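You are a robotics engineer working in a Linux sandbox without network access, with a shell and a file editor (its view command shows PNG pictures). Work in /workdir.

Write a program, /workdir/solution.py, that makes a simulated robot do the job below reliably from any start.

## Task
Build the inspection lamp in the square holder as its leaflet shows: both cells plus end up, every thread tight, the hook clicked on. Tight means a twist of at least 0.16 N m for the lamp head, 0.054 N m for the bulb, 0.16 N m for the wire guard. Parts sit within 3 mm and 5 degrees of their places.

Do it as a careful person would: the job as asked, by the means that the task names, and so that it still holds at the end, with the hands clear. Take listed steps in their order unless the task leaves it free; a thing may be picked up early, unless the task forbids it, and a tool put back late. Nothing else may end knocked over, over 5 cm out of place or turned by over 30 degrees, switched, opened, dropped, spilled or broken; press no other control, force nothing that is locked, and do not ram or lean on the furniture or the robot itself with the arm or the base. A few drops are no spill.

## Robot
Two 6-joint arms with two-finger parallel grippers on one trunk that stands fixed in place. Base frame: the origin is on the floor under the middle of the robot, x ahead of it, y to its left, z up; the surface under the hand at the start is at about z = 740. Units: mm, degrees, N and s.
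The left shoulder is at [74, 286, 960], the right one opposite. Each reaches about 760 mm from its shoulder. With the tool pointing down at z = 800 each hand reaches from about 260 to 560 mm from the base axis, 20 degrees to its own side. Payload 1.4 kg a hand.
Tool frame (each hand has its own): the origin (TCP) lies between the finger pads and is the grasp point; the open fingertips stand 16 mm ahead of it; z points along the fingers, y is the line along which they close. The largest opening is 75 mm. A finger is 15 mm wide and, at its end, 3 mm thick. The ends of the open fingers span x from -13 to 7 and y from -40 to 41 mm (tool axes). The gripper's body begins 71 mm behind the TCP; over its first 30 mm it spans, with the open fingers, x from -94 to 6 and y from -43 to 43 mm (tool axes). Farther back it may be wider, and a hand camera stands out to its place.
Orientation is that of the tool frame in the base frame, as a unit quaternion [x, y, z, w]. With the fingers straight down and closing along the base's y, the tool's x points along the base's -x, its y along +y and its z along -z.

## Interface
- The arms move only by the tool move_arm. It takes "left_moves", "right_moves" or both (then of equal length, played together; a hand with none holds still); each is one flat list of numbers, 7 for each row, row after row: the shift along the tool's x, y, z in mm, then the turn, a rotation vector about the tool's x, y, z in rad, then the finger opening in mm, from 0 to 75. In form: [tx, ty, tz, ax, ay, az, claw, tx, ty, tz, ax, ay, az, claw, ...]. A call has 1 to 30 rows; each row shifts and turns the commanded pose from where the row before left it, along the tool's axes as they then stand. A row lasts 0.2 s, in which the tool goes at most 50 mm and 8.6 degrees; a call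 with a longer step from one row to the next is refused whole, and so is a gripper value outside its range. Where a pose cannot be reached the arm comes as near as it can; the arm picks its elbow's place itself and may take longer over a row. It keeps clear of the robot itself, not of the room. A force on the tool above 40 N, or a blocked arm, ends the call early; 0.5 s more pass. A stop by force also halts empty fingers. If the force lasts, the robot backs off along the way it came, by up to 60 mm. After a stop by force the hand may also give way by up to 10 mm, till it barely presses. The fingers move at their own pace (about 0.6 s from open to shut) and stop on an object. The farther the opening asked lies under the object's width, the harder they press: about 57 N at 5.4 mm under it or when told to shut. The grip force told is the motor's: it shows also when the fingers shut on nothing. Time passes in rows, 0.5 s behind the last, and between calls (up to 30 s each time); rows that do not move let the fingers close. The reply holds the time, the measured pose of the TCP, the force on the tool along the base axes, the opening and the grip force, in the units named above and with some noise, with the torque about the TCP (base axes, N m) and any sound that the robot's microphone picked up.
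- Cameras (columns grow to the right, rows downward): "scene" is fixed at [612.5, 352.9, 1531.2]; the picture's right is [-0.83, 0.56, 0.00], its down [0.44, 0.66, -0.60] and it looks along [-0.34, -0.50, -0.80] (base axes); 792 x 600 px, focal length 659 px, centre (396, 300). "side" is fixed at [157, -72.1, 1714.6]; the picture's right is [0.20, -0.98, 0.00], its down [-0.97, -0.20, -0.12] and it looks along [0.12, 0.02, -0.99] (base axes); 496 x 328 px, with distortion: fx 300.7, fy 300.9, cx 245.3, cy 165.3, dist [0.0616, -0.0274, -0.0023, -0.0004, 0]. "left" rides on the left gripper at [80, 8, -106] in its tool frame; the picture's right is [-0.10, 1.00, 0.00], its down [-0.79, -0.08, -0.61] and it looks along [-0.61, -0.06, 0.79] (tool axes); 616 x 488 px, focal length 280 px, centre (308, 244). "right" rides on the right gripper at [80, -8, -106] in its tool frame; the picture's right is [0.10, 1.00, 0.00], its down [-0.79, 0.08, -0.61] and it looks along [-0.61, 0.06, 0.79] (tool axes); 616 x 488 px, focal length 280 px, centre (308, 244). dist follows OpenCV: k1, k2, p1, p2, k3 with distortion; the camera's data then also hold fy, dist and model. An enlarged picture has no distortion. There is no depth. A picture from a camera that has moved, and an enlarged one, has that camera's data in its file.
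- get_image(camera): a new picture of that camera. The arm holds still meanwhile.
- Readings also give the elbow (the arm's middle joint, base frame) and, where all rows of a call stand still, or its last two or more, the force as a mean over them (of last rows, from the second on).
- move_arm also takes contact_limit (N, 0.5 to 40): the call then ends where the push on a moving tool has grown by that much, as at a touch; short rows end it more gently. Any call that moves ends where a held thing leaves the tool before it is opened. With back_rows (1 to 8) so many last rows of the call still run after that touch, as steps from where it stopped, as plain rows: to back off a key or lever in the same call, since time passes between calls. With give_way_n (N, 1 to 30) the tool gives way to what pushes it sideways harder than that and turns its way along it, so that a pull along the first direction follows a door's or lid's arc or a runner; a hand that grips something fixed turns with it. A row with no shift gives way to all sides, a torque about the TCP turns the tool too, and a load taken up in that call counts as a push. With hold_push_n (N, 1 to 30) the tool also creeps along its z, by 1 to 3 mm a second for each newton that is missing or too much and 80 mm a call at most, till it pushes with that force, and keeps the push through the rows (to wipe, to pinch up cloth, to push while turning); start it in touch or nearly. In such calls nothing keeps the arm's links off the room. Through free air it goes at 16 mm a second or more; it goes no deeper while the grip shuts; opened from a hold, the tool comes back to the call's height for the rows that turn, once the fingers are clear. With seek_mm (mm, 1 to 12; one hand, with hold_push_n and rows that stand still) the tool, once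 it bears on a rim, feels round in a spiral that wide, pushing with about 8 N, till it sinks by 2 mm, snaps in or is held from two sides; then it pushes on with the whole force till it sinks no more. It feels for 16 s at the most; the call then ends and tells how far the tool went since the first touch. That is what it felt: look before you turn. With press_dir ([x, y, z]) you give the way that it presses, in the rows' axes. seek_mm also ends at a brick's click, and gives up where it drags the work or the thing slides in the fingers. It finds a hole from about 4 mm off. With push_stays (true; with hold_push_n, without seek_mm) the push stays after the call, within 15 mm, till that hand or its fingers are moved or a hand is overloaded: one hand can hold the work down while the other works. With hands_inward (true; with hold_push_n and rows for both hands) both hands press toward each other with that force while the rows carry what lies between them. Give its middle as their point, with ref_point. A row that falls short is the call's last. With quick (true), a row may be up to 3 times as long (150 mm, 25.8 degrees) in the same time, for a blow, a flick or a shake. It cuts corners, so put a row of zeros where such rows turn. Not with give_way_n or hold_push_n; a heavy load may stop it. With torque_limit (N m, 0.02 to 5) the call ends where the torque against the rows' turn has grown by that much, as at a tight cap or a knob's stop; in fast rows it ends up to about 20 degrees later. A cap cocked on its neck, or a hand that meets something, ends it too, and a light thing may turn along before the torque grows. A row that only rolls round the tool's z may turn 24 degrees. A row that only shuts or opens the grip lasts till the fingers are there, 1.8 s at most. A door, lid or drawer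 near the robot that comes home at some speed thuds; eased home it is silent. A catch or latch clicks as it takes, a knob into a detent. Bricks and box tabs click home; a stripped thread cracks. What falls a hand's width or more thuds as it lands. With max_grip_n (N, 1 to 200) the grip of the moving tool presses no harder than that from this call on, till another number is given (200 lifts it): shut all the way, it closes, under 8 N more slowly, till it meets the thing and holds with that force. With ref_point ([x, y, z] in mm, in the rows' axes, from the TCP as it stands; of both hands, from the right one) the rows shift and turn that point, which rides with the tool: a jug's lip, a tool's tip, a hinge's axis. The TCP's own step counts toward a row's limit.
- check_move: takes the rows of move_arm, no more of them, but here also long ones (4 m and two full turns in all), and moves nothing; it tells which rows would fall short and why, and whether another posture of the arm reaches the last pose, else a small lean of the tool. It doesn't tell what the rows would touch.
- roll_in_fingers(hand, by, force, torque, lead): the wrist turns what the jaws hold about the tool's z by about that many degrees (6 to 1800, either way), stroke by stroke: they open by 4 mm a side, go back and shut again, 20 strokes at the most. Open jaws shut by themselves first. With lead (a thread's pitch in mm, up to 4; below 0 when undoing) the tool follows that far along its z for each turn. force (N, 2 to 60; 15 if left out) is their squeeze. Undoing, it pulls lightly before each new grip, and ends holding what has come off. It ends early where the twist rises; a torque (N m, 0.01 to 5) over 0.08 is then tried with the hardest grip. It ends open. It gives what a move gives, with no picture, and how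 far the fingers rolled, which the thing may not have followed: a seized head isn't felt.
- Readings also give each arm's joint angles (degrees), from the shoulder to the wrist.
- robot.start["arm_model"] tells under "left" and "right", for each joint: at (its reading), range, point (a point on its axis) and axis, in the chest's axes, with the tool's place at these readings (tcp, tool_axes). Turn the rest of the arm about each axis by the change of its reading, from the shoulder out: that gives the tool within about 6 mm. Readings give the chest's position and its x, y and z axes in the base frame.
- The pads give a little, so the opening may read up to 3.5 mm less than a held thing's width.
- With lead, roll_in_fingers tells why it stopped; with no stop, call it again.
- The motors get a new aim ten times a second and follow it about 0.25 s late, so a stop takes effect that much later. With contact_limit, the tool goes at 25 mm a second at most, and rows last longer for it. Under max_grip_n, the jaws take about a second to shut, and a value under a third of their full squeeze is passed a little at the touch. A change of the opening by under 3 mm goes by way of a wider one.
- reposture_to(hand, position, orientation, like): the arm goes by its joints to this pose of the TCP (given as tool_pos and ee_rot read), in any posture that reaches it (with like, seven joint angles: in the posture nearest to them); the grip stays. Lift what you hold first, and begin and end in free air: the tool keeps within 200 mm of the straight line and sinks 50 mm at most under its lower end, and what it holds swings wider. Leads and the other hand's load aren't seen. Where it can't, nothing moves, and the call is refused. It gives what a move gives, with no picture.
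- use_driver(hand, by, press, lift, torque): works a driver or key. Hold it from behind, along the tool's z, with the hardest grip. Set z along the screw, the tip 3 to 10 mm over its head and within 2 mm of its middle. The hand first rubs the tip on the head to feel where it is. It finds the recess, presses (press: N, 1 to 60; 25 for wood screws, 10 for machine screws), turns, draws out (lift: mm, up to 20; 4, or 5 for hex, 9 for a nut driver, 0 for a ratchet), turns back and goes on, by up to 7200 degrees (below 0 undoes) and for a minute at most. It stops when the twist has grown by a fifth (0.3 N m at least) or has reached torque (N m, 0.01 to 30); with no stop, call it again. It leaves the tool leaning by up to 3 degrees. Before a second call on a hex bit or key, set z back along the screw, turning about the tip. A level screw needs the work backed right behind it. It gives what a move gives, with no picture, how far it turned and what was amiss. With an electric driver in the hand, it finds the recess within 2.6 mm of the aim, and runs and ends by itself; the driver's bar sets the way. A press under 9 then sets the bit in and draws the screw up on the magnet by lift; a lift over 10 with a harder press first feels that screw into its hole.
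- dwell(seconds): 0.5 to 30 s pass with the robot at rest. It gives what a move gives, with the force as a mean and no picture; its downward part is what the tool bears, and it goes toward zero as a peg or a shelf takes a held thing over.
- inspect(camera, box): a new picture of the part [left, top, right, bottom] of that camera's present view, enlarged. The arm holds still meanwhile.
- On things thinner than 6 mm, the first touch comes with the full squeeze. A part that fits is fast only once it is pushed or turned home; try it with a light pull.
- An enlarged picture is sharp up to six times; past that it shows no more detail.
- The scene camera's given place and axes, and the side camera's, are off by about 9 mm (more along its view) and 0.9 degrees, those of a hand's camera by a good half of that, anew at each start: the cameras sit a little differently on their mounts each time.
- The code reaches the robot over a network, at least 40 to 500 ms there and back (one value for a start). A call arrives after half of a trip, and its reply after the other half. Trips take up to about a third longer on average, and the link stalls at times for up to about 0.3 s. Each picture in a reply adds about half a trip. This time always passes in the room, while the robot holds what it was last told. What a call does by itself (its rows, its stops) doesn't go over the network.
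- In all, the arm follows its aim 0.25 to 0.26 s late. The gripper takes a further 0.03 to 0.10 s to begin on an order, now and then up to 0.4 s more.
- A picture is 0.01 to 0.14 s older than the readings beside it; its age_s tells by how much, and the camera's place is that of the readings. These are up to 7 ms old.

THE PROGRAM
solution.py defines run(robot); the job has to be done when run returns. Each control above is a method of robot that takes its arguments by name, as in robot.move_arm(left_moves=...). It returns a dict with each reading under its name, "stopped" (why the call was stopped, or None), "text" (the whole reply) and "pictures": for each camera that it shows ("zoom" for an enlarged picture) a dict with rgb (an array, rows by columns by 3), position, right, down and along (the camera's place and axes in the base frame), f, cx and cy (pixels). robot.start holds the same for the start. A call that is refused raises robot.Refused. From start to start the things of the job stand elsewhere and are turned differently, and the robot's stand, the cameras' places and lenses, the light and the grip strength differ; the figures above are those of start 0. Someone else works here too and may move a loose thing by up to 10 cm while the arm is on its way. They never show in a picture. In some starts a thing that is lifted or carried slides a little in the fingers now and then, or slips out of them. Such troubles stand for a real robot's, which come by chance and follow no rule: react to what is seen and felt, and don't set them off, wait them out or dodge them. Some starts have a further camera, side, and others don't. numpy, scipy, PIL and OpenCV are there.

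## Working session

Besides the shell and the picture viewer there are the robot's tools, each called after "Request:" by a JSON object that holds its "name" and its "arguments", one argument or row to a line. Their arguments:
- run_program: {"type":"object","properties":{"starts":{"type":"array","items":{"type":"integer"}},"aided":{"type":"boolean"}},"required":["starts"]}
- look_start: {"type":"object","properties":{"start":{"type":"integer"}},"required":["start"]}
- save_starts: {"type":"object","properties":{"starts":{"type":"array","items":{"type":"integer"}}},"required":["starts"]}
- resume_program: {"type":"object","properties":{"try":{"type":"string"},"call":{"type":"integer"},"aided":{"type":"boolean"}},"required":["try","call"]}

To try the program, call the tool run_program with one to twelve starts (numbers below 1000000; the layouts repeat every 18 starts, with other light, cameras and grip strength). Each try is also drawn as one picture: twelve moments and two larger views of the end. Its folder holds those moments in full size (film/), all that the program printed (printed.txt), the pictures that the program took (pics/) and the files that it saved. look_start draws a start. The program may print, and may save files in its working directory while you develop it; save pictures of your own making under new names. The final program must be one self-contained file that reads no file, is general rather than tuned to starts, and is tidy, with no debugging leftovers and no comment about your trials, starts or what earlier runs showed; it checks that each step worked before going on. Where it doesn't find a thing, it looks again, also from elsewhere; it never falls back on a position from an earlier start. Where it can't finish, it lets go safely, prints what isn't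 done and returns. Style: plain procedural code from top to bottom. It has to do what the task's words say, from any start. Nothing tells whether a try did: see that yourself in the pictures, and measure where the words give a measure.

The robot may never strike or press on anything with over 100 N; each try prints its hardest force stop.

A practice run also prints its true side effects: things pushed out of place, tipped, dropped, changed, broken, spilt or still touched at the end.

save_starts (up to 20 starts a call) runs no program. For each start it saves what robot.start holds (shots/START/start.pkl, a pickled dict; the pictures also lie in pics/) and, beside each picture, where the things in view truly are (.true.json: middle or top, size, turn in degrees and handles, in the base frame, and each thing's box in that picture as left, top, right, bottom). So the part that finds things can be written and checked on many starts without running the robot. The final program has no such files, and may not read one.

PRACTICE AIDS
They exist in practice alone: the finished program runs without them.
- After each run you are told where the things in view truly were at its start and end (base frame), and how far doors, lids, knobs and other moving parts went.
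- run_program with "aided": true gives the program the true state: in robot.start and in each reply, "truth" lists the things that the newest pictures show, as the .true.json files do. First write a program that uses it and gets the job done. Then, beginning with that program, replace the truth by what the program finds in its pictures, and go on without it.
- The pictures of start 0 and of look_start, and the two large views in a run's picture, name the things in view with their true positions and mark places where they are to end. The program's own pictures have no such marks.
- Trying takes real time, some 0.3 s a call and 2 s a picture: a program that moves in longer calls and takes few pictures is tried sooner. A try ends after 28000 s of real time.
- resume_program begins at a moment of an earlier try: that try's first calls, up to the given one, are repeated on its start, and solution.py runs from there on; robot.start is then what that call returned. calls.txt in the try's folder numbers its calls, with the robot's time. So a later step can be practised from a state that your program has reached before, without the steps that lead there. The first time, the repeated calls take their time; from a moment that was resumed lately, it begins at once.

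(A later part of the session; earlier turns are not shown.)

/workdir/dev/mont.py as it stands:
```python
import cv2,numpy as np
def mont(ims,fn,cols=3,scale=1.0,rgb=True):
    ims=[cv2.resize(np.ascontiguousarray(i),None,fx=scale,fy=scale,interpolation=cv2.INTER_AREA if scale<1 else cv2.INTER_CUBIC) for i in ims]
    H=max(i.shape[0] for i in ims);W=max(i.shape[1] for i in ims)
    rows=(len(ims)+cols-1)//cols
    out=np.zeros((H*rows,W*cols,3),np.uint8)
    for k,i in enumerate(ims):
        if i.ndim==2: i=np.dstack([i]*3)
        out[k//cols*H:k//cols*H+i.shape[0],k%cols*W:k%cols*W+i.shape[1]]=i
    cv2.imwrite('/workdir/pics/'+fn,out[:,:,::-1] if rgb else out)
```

```bash
cd /workdir; f(){ cat runs/017_start$1/log.txt | sed -e 's/ sd \[[^]]*\]//' -e 's/; the commanded pose is now the measured one/ CPM/' | cut -c1-170; }; f 4 | sed -n '/===== reflector/,/^\[243\]/p' | grep -v "see.*\(handle\|head\)"; echo; f 5 | grep -v "  see" | sed -n '/^\[362\] =====/,/^\[441\]/p' | cut -c1-150
```

```text
[187] ===== reflector left [  25.    -39.36  -34.27   -4.27 -124.27] t 375.1 [383.96  34.4  739.78]
[189]    see left reflector 0.88 moved [-2.5  4.4  0.4  0.3  0.1 -0.7]
[191]    see left reflector 0.80 moved [-1.   2.  -0.1  0.1 -0.  -0.3]
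[193]    see left reflector 0.81 moved [ 0.4 -0.1 -0.3  0.1  0.   0.1]
[194] gripped 30.7 12.5
[196]    see left reflector 0.69 moved [-0.3  1.1  0.1  0.1 -0.1 -0. ]
[198]    see left reflector 0.61 moved [-0.3 -0.  -0.2  0.1  0.2 -0. ]
[198] joint left reflector [0.61 0.79 0.96] at [ 5.35 -2.44 58.2 ] tilt [-0.6 -0.1] | reflector[513.0, -16.0] z902.0 t0 y128.0
[200]    see left reflector 0.62 moved [ 0.4  0.   0.2 -0.1 -0.3 -0. ]
[200] joint left reflector [0.62 0.75 0.97] at [-0.24 -1.5  35.65] tilt [0.6 0.8] | reflector[514.0, -11.0] z880.0 t1 y128.0
[202]    see left reflector 0.59 moved [ 0.1  0.1  0.  -0.   0.1  0. ]
[202] joint left reflector [0.59 0.75 0.97] at [-1.18  0.69 43.61] tilt [-0.1 -0.1] | reflector[516.0, -9.0] z888.0 t0 y128.0
[203] jiggle to 25.6 at [ 1.07  3.05 35.53] tilt [-0.8 -0.9]
[204]    see left reflector 0.61 moved [ 0.5  0.2  0.3  0.8 -1.4 -0. ]
[204] joint left reflector [0.61 0.74 0.92] at [ 0.76  2.88 36.45] tilt [-0.1  0.5] | reflector[519.0, -11.0] z881.0 t0 y129.0
[207]    see left reflector 0.59 moved [ 0.1 -0.   0.  -0.   0.1 -0. ]
[207] joint left reflector [0.59 0.76 1.  ] at [ 1.41  0.01 44.18] tilt [-0.2 -0.2] | reflector[516.0, -12.0] z888.0 t1 y128.0
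[208] jiggle to 25.6 at [-1.25 -0.35 23.87] tilt [0.3 0.2]
[209] jiggle to 24 at [-0.52 -0.17 22.93] tilt [0.1 0. ]
[210]    see left reflector 0.56 moved [-0.2 -0.  -0.1  0.1 -0.3 -0. ]
[210] joint left reflector [0.56 0.76 0.97] at [-0.78  0.14 22.19] tilt [0.3 0.3] | reflector[516.0, -10.0] z867.0 t0 y129.0
[213]    see left reflector 0.15 moved [ 0. -0.  0. -0.  0.  0.]
[213] joint left reflector [0.15 0.13 0.33] at [ 0.   0.  21.7] tilt [-0.  0.] | reflector[489.0, 10.0] z900.0 t3 y129.0
[214]    see scene reflector 0.20 moved [-0.  0. -0. -0.  0. -0.]
[214] joint scene reflector [0.2  0.17 0.14] at [ 0.   0.  21.7] tilt [-0.  0.] | reflector[489.0, 10.0] z900.0 t3 y129.0
[214] CHECKPOINT reflector
[214] ===== bulb right [ 40.    -0.75  32.62  92.62 -27.38] t 430.3 [ 580.12 -118.36  740.08]
[217]    see right bulb 0.68 moved [-1.4 -1.4  3.3  0.2  0.4  0.2]
[219]    see right bulb 0.56 moved [-2.5  0.4  2.6  0.1  0.4 -0.1]
[221]    see right bulb 0.52 moved [-1.1 -0.7  0.8 -0.1  0.2  0.1]
[223]    see right bulb 0.53 moved [ 0.1 -0.5  0.4  0.1 -0.   0.1]
[225] gripped 23.8 12.5
[227]    see right bulb 0.60 moved [ 0.1  0.4  0.3  0.1 -0.7 -0. ]
[229]    see right bulb 0.73 moved [-0.2  0.  -0.2 -0.  -1.6 -0. ]
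[229] joint right bulb [0.73 0.1  0.06] at [ 2.02  0.25 59.7 ] tilt [-1.2  1.1] | bulb[514.0, -11.0] z905.0 t1 y-138.0
[231]    see right bulb 0.73 moved [ 0.1  0.   0.  -0.   0.2  0. ]
[231] joint right bulb [0.73 0.16 0.01] at [-0.38 -0.65 39.72] tilt [0.2 0.1] | bulb[512.0, -9.0] z885.0 t2 y-137.0
[232] jiggle to 25.6 at [ 0.53  0.41 27.43] tilt [ 0.1 -0.1]
[233] jiggle to 29 at [ 0.78 -0.97 26.35] tilt [-0.3  0.1]
[234]    see right bulb 0.70 moved [-0.1 -0.1  0.  -0.2 -0.3  0. ]
[234] joint right bulb [0.7  0.14 0.02] at [ 0.6  -0.94 26.37] tilt [-0.3  0.5] | bulb[512.0, -9.0] z872.0 t2 y-137.0
[236] STROKE first Mz 0.02 head -27 F [-2.2, -3.1, -3.2] w 24.2 7.4 
[237]   text: heard: thud
[238]    see right bulb 0.29 moved [ 0.  0.  0. -0.  0.  0.]
[238]    after at [ 0.    0.   32.03] tilt [0. 0.] bulb[517.0, -15.0] z739.0 t45 y172.0
[241]   text: heard: thud, thud
[241] STROKE (0, 4) Mz 0.03 head -27 F [0.6, 1.4, 0.0] w 0.3 0.2 
[243]    see right bulb 0.29 moved [ 0. -0.  0. -0.  0.  0.]

[362] ===== guard right [ 35.    23.36  39.33  99.33 -20.67] t 935.6 [588.   -72.   740.68]
[369] gripped 53.7 15.8
[373] joint right guard [0.74 0.69 0.  ] at [  1.97  -1.18 106.21] tilt [-1.1 -0.4] | guard[413.0, -8.0] z950.0 t1 y-63.0
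[375] joint right guard [0.75 0.69 0.  ] at [ 3.   -0.49 90.97] tilt [-1.2 -0.4] | guard[413.0, -9.0] z935.0 t1 y-63.0
[377] joint right guard [0.74 0.77 0.  ] at [-2.01 -0.11 35.6 ] tilt [ 0.4 -0. ] | guard[416.0, -9.0] z881.0 t0 y-63.0
[379] joint right guard [0.74 0.78 0.  ] at [-3.43 -0.52 34.37] tilt [0.6 0.1] | guard[417.0, -9.0] z880.0 t0 y-63.0
[381] joint right guard [0.73 0.79 0.  ] at [-2.25 -0.36 35.13] tilt [0.3 0.4] | guard[416.0, -9.0] z880.0 t0 y-63.0
[383] joint right guard [0.74 0.78 0.  ] at [-2.86 -0.48 34.72] tilt [0.5 0.3] | guard[416.0, -9.0] z880.0 t1 y-63.0
[384] jiggle to 21 at [-4.32 -1.51 32.93] tilt [1.3 0.3]
[385] joint right guard [0.74 0.72 0.  ] at [-5.15 -1.2  32.79] tilt [0.8 0.2] | guard[417.0, -9.0] z878.0 t1 y-63.0
[388] joint right guard [0.73 0.79 0.  ] at [-2.27 -0.29 35.03] tilt [-0.2  0.1] | guard[415.0, -9.0] z880.0 t0 y-63.0
[390] joint right guard [0.74 0.79 0.  ] at [-1.79 -0.19 35.45] tilt [0.2 0.2] | guard[414.0, -9.0] z880.0 t1 y-63.0
[392] joint right guard [0.74 0.79 0.  ] at [-2.18 -0.25 35.17] tilt [0.5 0.3] | guard[414.0, -9.0] z880.0 t1 y-63.0
[394] joint right guard [0.74 0.78 0.  ] at [-1.89 -0.23 35.39] tilt [0.4 0.1] | guard[413.0, -9.0] z880.0 t1 y-63.0
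[395] jiggle to 21 at [-6.24 -1.04 32.71] tilt [1.8 0.5]
[396] joint right guard [0.74 0.73 0.  ] at [-5.34 -1.35 33.  ] tilt [ 1.6 -0.2] | guard[416.0, -8.0] z878.0 t2 y-63.0
[399] joint right guard [0.75 0.78 0.  ] at [-3.01 -0.58 34.41] tilt [0.2 0.2] | guard[415.0, -9.0] z879.0 t1 y-63.0
[401] joint right guard [0.74 0.79 0.  ] at [-1.46 -0.09 35.58] tilt [-0.1  0.3] | guard[414.0, -10.0] z880.0 t0 y-63.0
[402] jiggle to 21 at [-5.05 -0.79 33.26] tilt [1.9 0.4]
[403] joint right guard [0.73 0.75 0.  ] at [-4.65 -1.15 33.49] tilt [1.6 0.1] | guard[416.0, -8.0] z878.0 t2 y-63.0
[406] joint right guard [0.75 0.78 0.  ] at [-2.26 -0.31 35.11] tilt [0.1 0.2] | guard[414.0, -9.0] z880.0 t1 y-63.0
[408] joint right guard [0.74 0.79 0.  ] at [-2.39 -0.32 35.02] tilt [0.2 0.2] | guard[414.0, -9.0] z880.0 t1 y-63.0
[410] joint right guard [0.75 0.79 0.  ] at [-2.21 -0.38 35.14] tilt [0.5 0.1] | guard[413.0, -9.0] z879.0 t1 y-63.0
[412] joint right guard [0.74 0.8  0.  ] at [-1.75 -0.22 35.38] tilt [0.1 0.3] | guard[412.0, -9.0] z880.0 t1 y-63.0
[413] jiggle to 21 at [-5.9  -1.   33.07] tilt [1.9 0.2]
[414] joint right guard [0.73 0.73 0.  ] at [-5.27 -1.31 32.68] tilt [ 0.6 -0.6] | guard[416.0, -8.0] z878.0 t2 y-63.0
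[417] joint right guard [0.76 0.8  0.  ] at [-2.01 -0.45 35.12] tilt [0.2 0. ] | guard[414.0, -9.0] z880.0 t1 y-63.0
[419] joint right guard [0.74 0.78 0.  ] at [-2.22 -0.43 34.99] tilt [0.3 0.1] | guard[414.0, -9.0] z879.0 t1 y-63.0
[421] joint right guard [0.74 0.78 0.  ] at [-1.32 -0.33 35.6 ] tilt [0.1 0.2] | guard[412.0, -9.0] z880.0 t1 y-63.0
[422] jiggle to 21 at [-5.26 -0.62 33.09] tilt [1.9 0.5]
[423] joint right guard [0.74 0.73 0.  ] at [-4.37 -1.04 33.46] tilt [1.3 0.2] | guard[416.0, -8.0] z878.0 t2 y-62.0
[426] joint right guard [0.76 0.79 0.  ] at [-1.08 -0.16 35.61] tilt [-0.2  0.6] | guard[412.0, -9.0] z880.0 t1 y-62.0
[427] jiggle to 21 at [-6.56 -0.22 33.47] tilt [1.7 0.1]
[428] joint right guard [0.73 0.71 0.  ] at [-4.83 -1.07 32.94] tilt [ 0.7 -0.9] | guard[417.0, -8.0] z878.0 t2 y-63.0
[429] TROUBLE the guard does not go in
[430] jiggle to 21 at [-5.42 -1.28 32.92] tilt [1.5 0.4]
[432] STROKE first Mz 0.05 head -20 F [0.3, -1.7, 4.3] w 54.0 6.1 
[434]    after at [-0.01  0.01 27.39] tilt [-0.1 -0. ] guard[415.0, -10.0] z873.0 t0 y-122.0
[437] STROKE (0, 8) Mz 0.07 head -20 F [-1.7, -2.2, 0.5] w 54.5 5.9 
[439]    after at [ 0.01  0.02 26.85] tilt [-0.  0.] guard[415.0, -10.0] z872.0 t0 y122.0
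[442] STROKE (1, 8) Mz 0.06 head -20 F [-2.8, -3.4, 0.9] w 54.8 4.1 
[444]    after at [ 0.01  0.02 26.21] tilt [-0.  0.] guard[415.0, -10.0] z872.0 t0 y6.0
[447] STROKE (2, 8) Mz 0.12 head -20 F [1.1, 0.6, 0.7] w 54.8 5.3 
[449]    after at [ 0.05  0.09 25.53] tilt [-0.1 -0.1] guard[415.0, -10.0] z871.0 t0 y-112.0
[452] STROKE (3, 8) Mz 0.1 head -20 F [-1.4, -3.8, -0.4] w 54.5 5.6 
[454]    after at [ 0.01  0.02 24.81] tilt [-0.  0.] guard[415.0, -10.0] z871.0 t0 y131.0
[457] STROKE (4, 8) Mz 0.1 head -20 F [-0.8, -1.7, -0.6] w 54.0 4.6 
[459]    after at [ 0.02  0.04 24.12] tilt [ 0. -0.] guard[415.0, -10.0] z870.0 t0 y14.0
[462] STROKE (5, 8) Mz 0.09 head -20 F [0.9, -0.2, 1.7] w 54.0 3.9 
[464]    after at [ 0.02  0.04 23.68] tilt [-0. -0.] guard[415.0, -10.0] z869.0 t0 y-99.0
[467] STROKE (6, 8) Mz 0.04 head -20 F [-0.5, -1.7, 0.8] w 54.0 5.9 
[469]    after at [ 0.04  0.03 23.19] tilt [-0.  0.] guard[415.0, -10.0] z869.0 t0 y147.0
[472] STROKE (7, 8) Mz 0.1 head -20 F [-1.3, -2.2, -0.7] w 54.5 5.3 
[474]    after at [ 0.03  0.03 22.43] tilt [-0. -0.] guard[415.0, -10.0] z868.0 t0 y31.0
[477] STROKE (8, 8) Mz 0.11 head -19 F [-0.9, -0.6, 0.2] w 52.9 4.5 
[479]    after at [-0.03 -0.07 22.13] tilt [0. 0.] guard[415.0, -10.0] z867.0 t0 y-63.0
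[482] STROKE (9, 8) Mz 0.12 head -19 F [-1.5, -0.6, 0.4] w 45.6 7.8 
[484]    after at [ 0.06  0.05 22.12] tilt [-0. -0.] guard[415.0, -10.0] z867.0 t0 y-79.0
[487]   text: stopped in row 4 (right hand): the torque grew by the amount asked CPM
[487] STROKE (10, 8) Mz -0.05 head 84 F [-2.7, -1.2, -0.4] w 54.5 8.3 STOP
[489]    after at [ 0.07 -0.03 21.92] tilt [-0.1  0.1] guard[415.0, -9.0] z867.0 t0 y-79.0
[493] STROKE (11, 8) Mz 0.27 head 33 F [0.1, -1.7, 0.5] w 54.5 10.9 
[495] STROKE open Mz 0.05 head 32 F [-0.4, -0.9, 0.1] w 74.5 0.0 
[496]    after at [ 0.03  0.01 21.87] tilt [-0.1  0.1] guard[415.0, -10.0] z867.0 t0 y-80.0
[500] STROKE (12, 14) Mz 0.46 head 34 F [1.7, -1.1, 0.5] w 54.3 14.9 
[502] STROKE open Mz 0.06 head 32 F [-0.3, 0.0, -0.5] w 75.1 0.0 
[503]    after at [ 0.01  0.02 21.94] tilt [-0.  0.] guard[415.0, -10.0] z867.0 t0 y-80.0
[507] STROKE (13, 22) Mz 0.63 head 35 F [0.6, -2.2, 0.6] w 54.3 23.1 
[509] STROKE open Mz 0.06 head 32 F [0.2, -0.2, -0.5] w 75.1 0.1 
[510]    after at [ 0.04 -0.01 21.89] tilt [0.  0.1] guard[415.0, -10.0] z867.0 t0 y-80.0
[514] STROKE (14, 35) Mz 0.8 head 36 F [1.3, -0.9, 0.6] w 54.0 34.0 
[516] STROKE open Mz 0.07 head 32 F [1.2, -0.4, 0.7] w 75.1 0.2 
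[517]    after at [ 0.01 -0.01 21.97] tilt [-0.  0.] guard[415.0, -10.0] z867.0 t0 y-80.0
[521] STROKE (15, 60) Mz 1.35 head 38 F [1.2, -3.5, 1.8] w 53.7 56.3 
[523] STROKE open Mz 0.07 head 32 F [0.5, 0.0, 0.0] w 74.8 0.1 
[524]    after at [ 0.01 -0.01 21.95] tilt [-0.1 -0. ] guard[415.0, -10.0] z867.0 t0 y-80.0
[526] joint right guard [0.57 0.59 0.97] at [ 0.03 -0.01 21.91] tilt [-0.1  0. ] | guard[415.0, -10.0] z867.0 t0 y-80.0
[527] joint scene guard [0.64 0.66 0.93] at [ 0.03 -0.   22.01] tilt [-0.1  0.1] | guard[415.0, -10.0] z867.0 t0 y-80.0
[527] CHECKPOINT guard
[527] ===== hook left [  30.    -32.68  -41.08  -11.08 -131.08] t 1343.3 [344.1   37.74 739.9 ]
[535] gripped 23.0 36.7
[539] joint left hook [0.91 0.61] at [  3.9   -4.05 106.29] tilt [-0. -0.] | hook[412.0, -15.0] z974.0 t0 y-176.0
[541] joint left hook [0.91 0.63] at [ 0.64  0.77 90.77] tilt [0. 0.] | hook[416.0, -10.0] z959.0 t0 y-175.0
[542] jiggle to 78 at [ 0.38  0.59 80.46] tilt [-0.1 -0. ]
[543] joint left hook [0.9  0.73] at [ 0.24  0.35 80.41] tilt [-0.5 -0.3] | hook[416.0, -10.0] z949.0 t0 y-176.0
[544] push at [ 0.76  0.61 80.39] tilt [-1.  -0.6]
[545]   text: heard: snap
[545] push at [ 0.05  0.73 79.34] tilt [-1.2 -0.7]
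[546] push at [ 0.95  1.47 79.34] tilt [-1.5 -1. ]
[547] push at [ 3.05  3.61 79.4 ] tilt [-2.3 -1.5]
[548] push at [ 4.49  5.35 79.55] tilt [-2.7 -1.9]
[549] push at [ 6.47  6.55 79.41] tilt [-3.3 -2.4]
[550] push at [ 8.68  8.33 79.44] tilt [-3.8 -2.8]
[551] push at [12.87 11.2  79.54] tilt [-5.1 -3.7]
[552] push at [14.5  12.93 79.6 ] tilt [-5.7 -4.2]
[553] push at [15.68 13.53 79.27] tilt [-5.9 -4.3]
[554] joint left hook [0.4  0.35] at [15.67 13.51 79.29] tilt [-6.  -4.3] | hook[433.0, -25.0] z947.0 t6 y-175.0
[558] joint left hook [0.86 0.74] at [-0.08  0.03 79.72] tilt [-0.1 -0.1] | hook[414.0, -9.0] z948.0 t0 y-175.0
[559] joint scene hook [0.84 0.84] at [-0.2  -0.03 79.84] tilt [-0.1 -0. ] | hook[414.0, -9.0] z948.0 t0 y-175.0
[559] CHECKPOINT hook
[561] handle[415.0, -9.0] z745.0 t0 y90.0 cell[415.0, -9.0] z753.0 t0 y-69.0 cell[414.0, -9.0] z803.0 t0 y84.0 reflector[414.0, -10.0] z867.0 t0 y56.0
```

```bash
cd /workdir; cat dev/m.py; ls runs/017_start4 | grep '^v02[0-4]' | tr '\n' ' '
```

```text
#!/usr/bin/env python3
# m.py run n1 n2 ... : montage of overlays
import sys,glob,cv2
from mont import mont
run=glob.glob('/workdir/runs/'+sys.argv[1]+'*')[0]
ims=[]
for n in sys.argv[2:]:
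    im=cv2.imread(f'{run}/v{int(n):04d}.jpg');im=cv2.resize(im,(616,488),interpolation=cv2.INTER_AREA);cv2.putText(im,n,(5,20),0,.7,(255,255,255),2);ims.append(im)
c=1 if len(ims)==1 else 2 if len(ims)<=4 else 3 if len(ims)<=9 else 4
mont(ims,'a.png',c,{1:1,2:.9,3:.7,4:.55}[c],rgb=False)
v0200.jpg v0202.jpg v0204.jpg v0207.jpg v0210.jpg v0213.jpg v0214.jpg v0217.jpg v0219.jpg v0221.jpg v0223.jpg v0227.jpg v0229.jpg v0231.jpg v0234.jpg v0238.jpg v0243.jpg v0248.jpg 
```

```bash
cd /workdir/dev; python3 m.py 017_start4 202 210 213 214
```

```text
(no output)
```

View /workdir/pics/a.png

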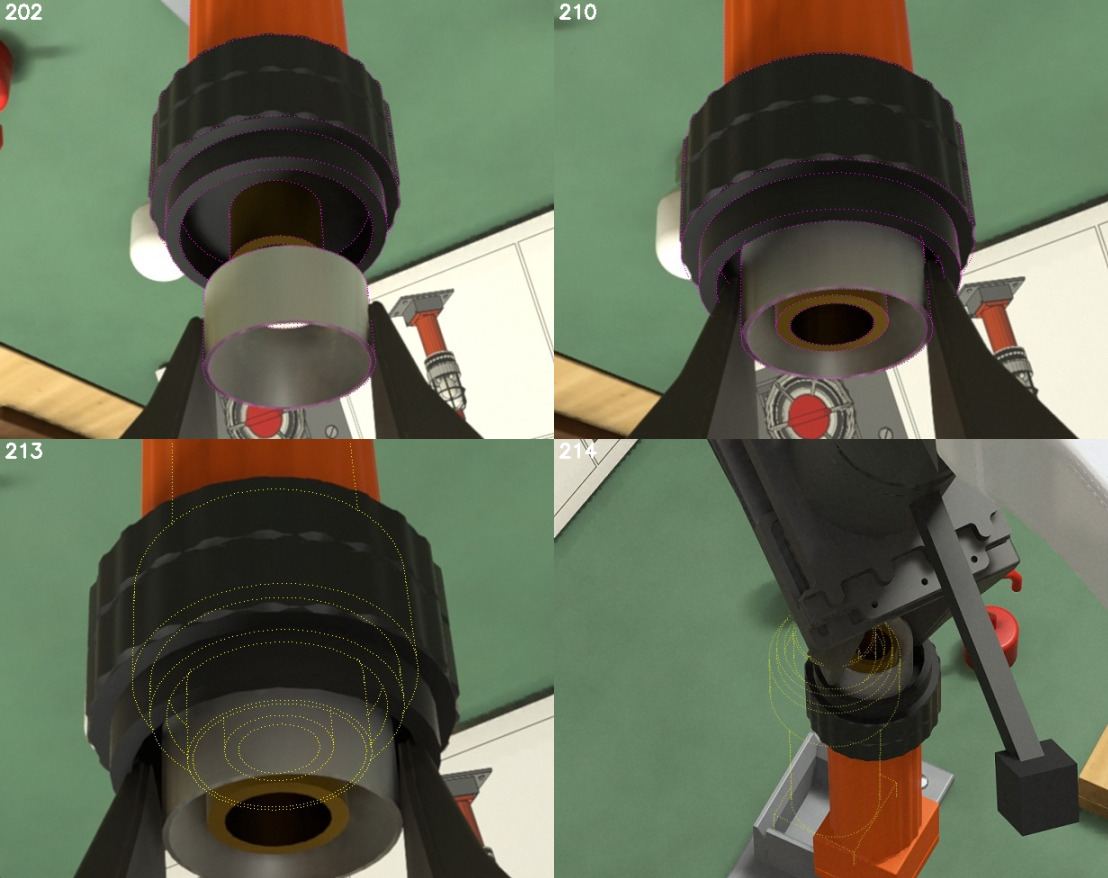

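```bash
cd /workdir/dev; grep "joint" ../runs/017_start5/log.txt | grep globe | tail -3 | cut -c1-200; python3 m.py 017_start5 354 375 383 396
```

```text
[350] joint right globe [0.66 0.76 0.  ] at [-3.15 -1.06 38.38] tilt [1.  0.4] sd [0.24 0.12 0.14] | globe[419.0, -6.0] z883.0 t0 y53.0
[355] joint right globe [0.51 0.27 0.58] at [ 0.02  0.05 22.15] tilt [-0.1  0.5] sd [0.28 0.2  0.46] | globe[419.0, -8.0] z867.0 t9 y48.0
[356] joint scene globe [0.16 0.76 0.97] at [ 0.04  0.09 22.19] tilt [-0.   0.5] sd [0.27 0.2  0.45] | globe[419.0, -8.0] z867.0 t9 y48.0[ WARN:0@0.018] global loadsave.cpp:275 findDecoder imread_('/workdir/runs/017_start5/v0354.jpg'): can't open/read file: check file path/integrity
Traceback (most recent call last):
  File "/workdir/dev/m.py", line 8, in <module>
    im=cv2.imread(f'{run}/v{int(n):04d}.jpg');im=cv2.resize(im,(616,488),interpolation=cv2.INTER_AREA);cv2.putText(im,n,(5,20),0,.7,(255,255,255),2);ims.append(im)
                                                 ~~~~~~~~~~^^^^^^^^^^^^^^^^^^^^^^^^^^^^^^^^^^^^^^^^^^^
cv2.error: OpenCV(4.12.0) /io/opencv/modules/imgproc/src/resize.cpp:4208: error: (-215:Assertion failed) !ssize.empty() in function 'resize'
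```

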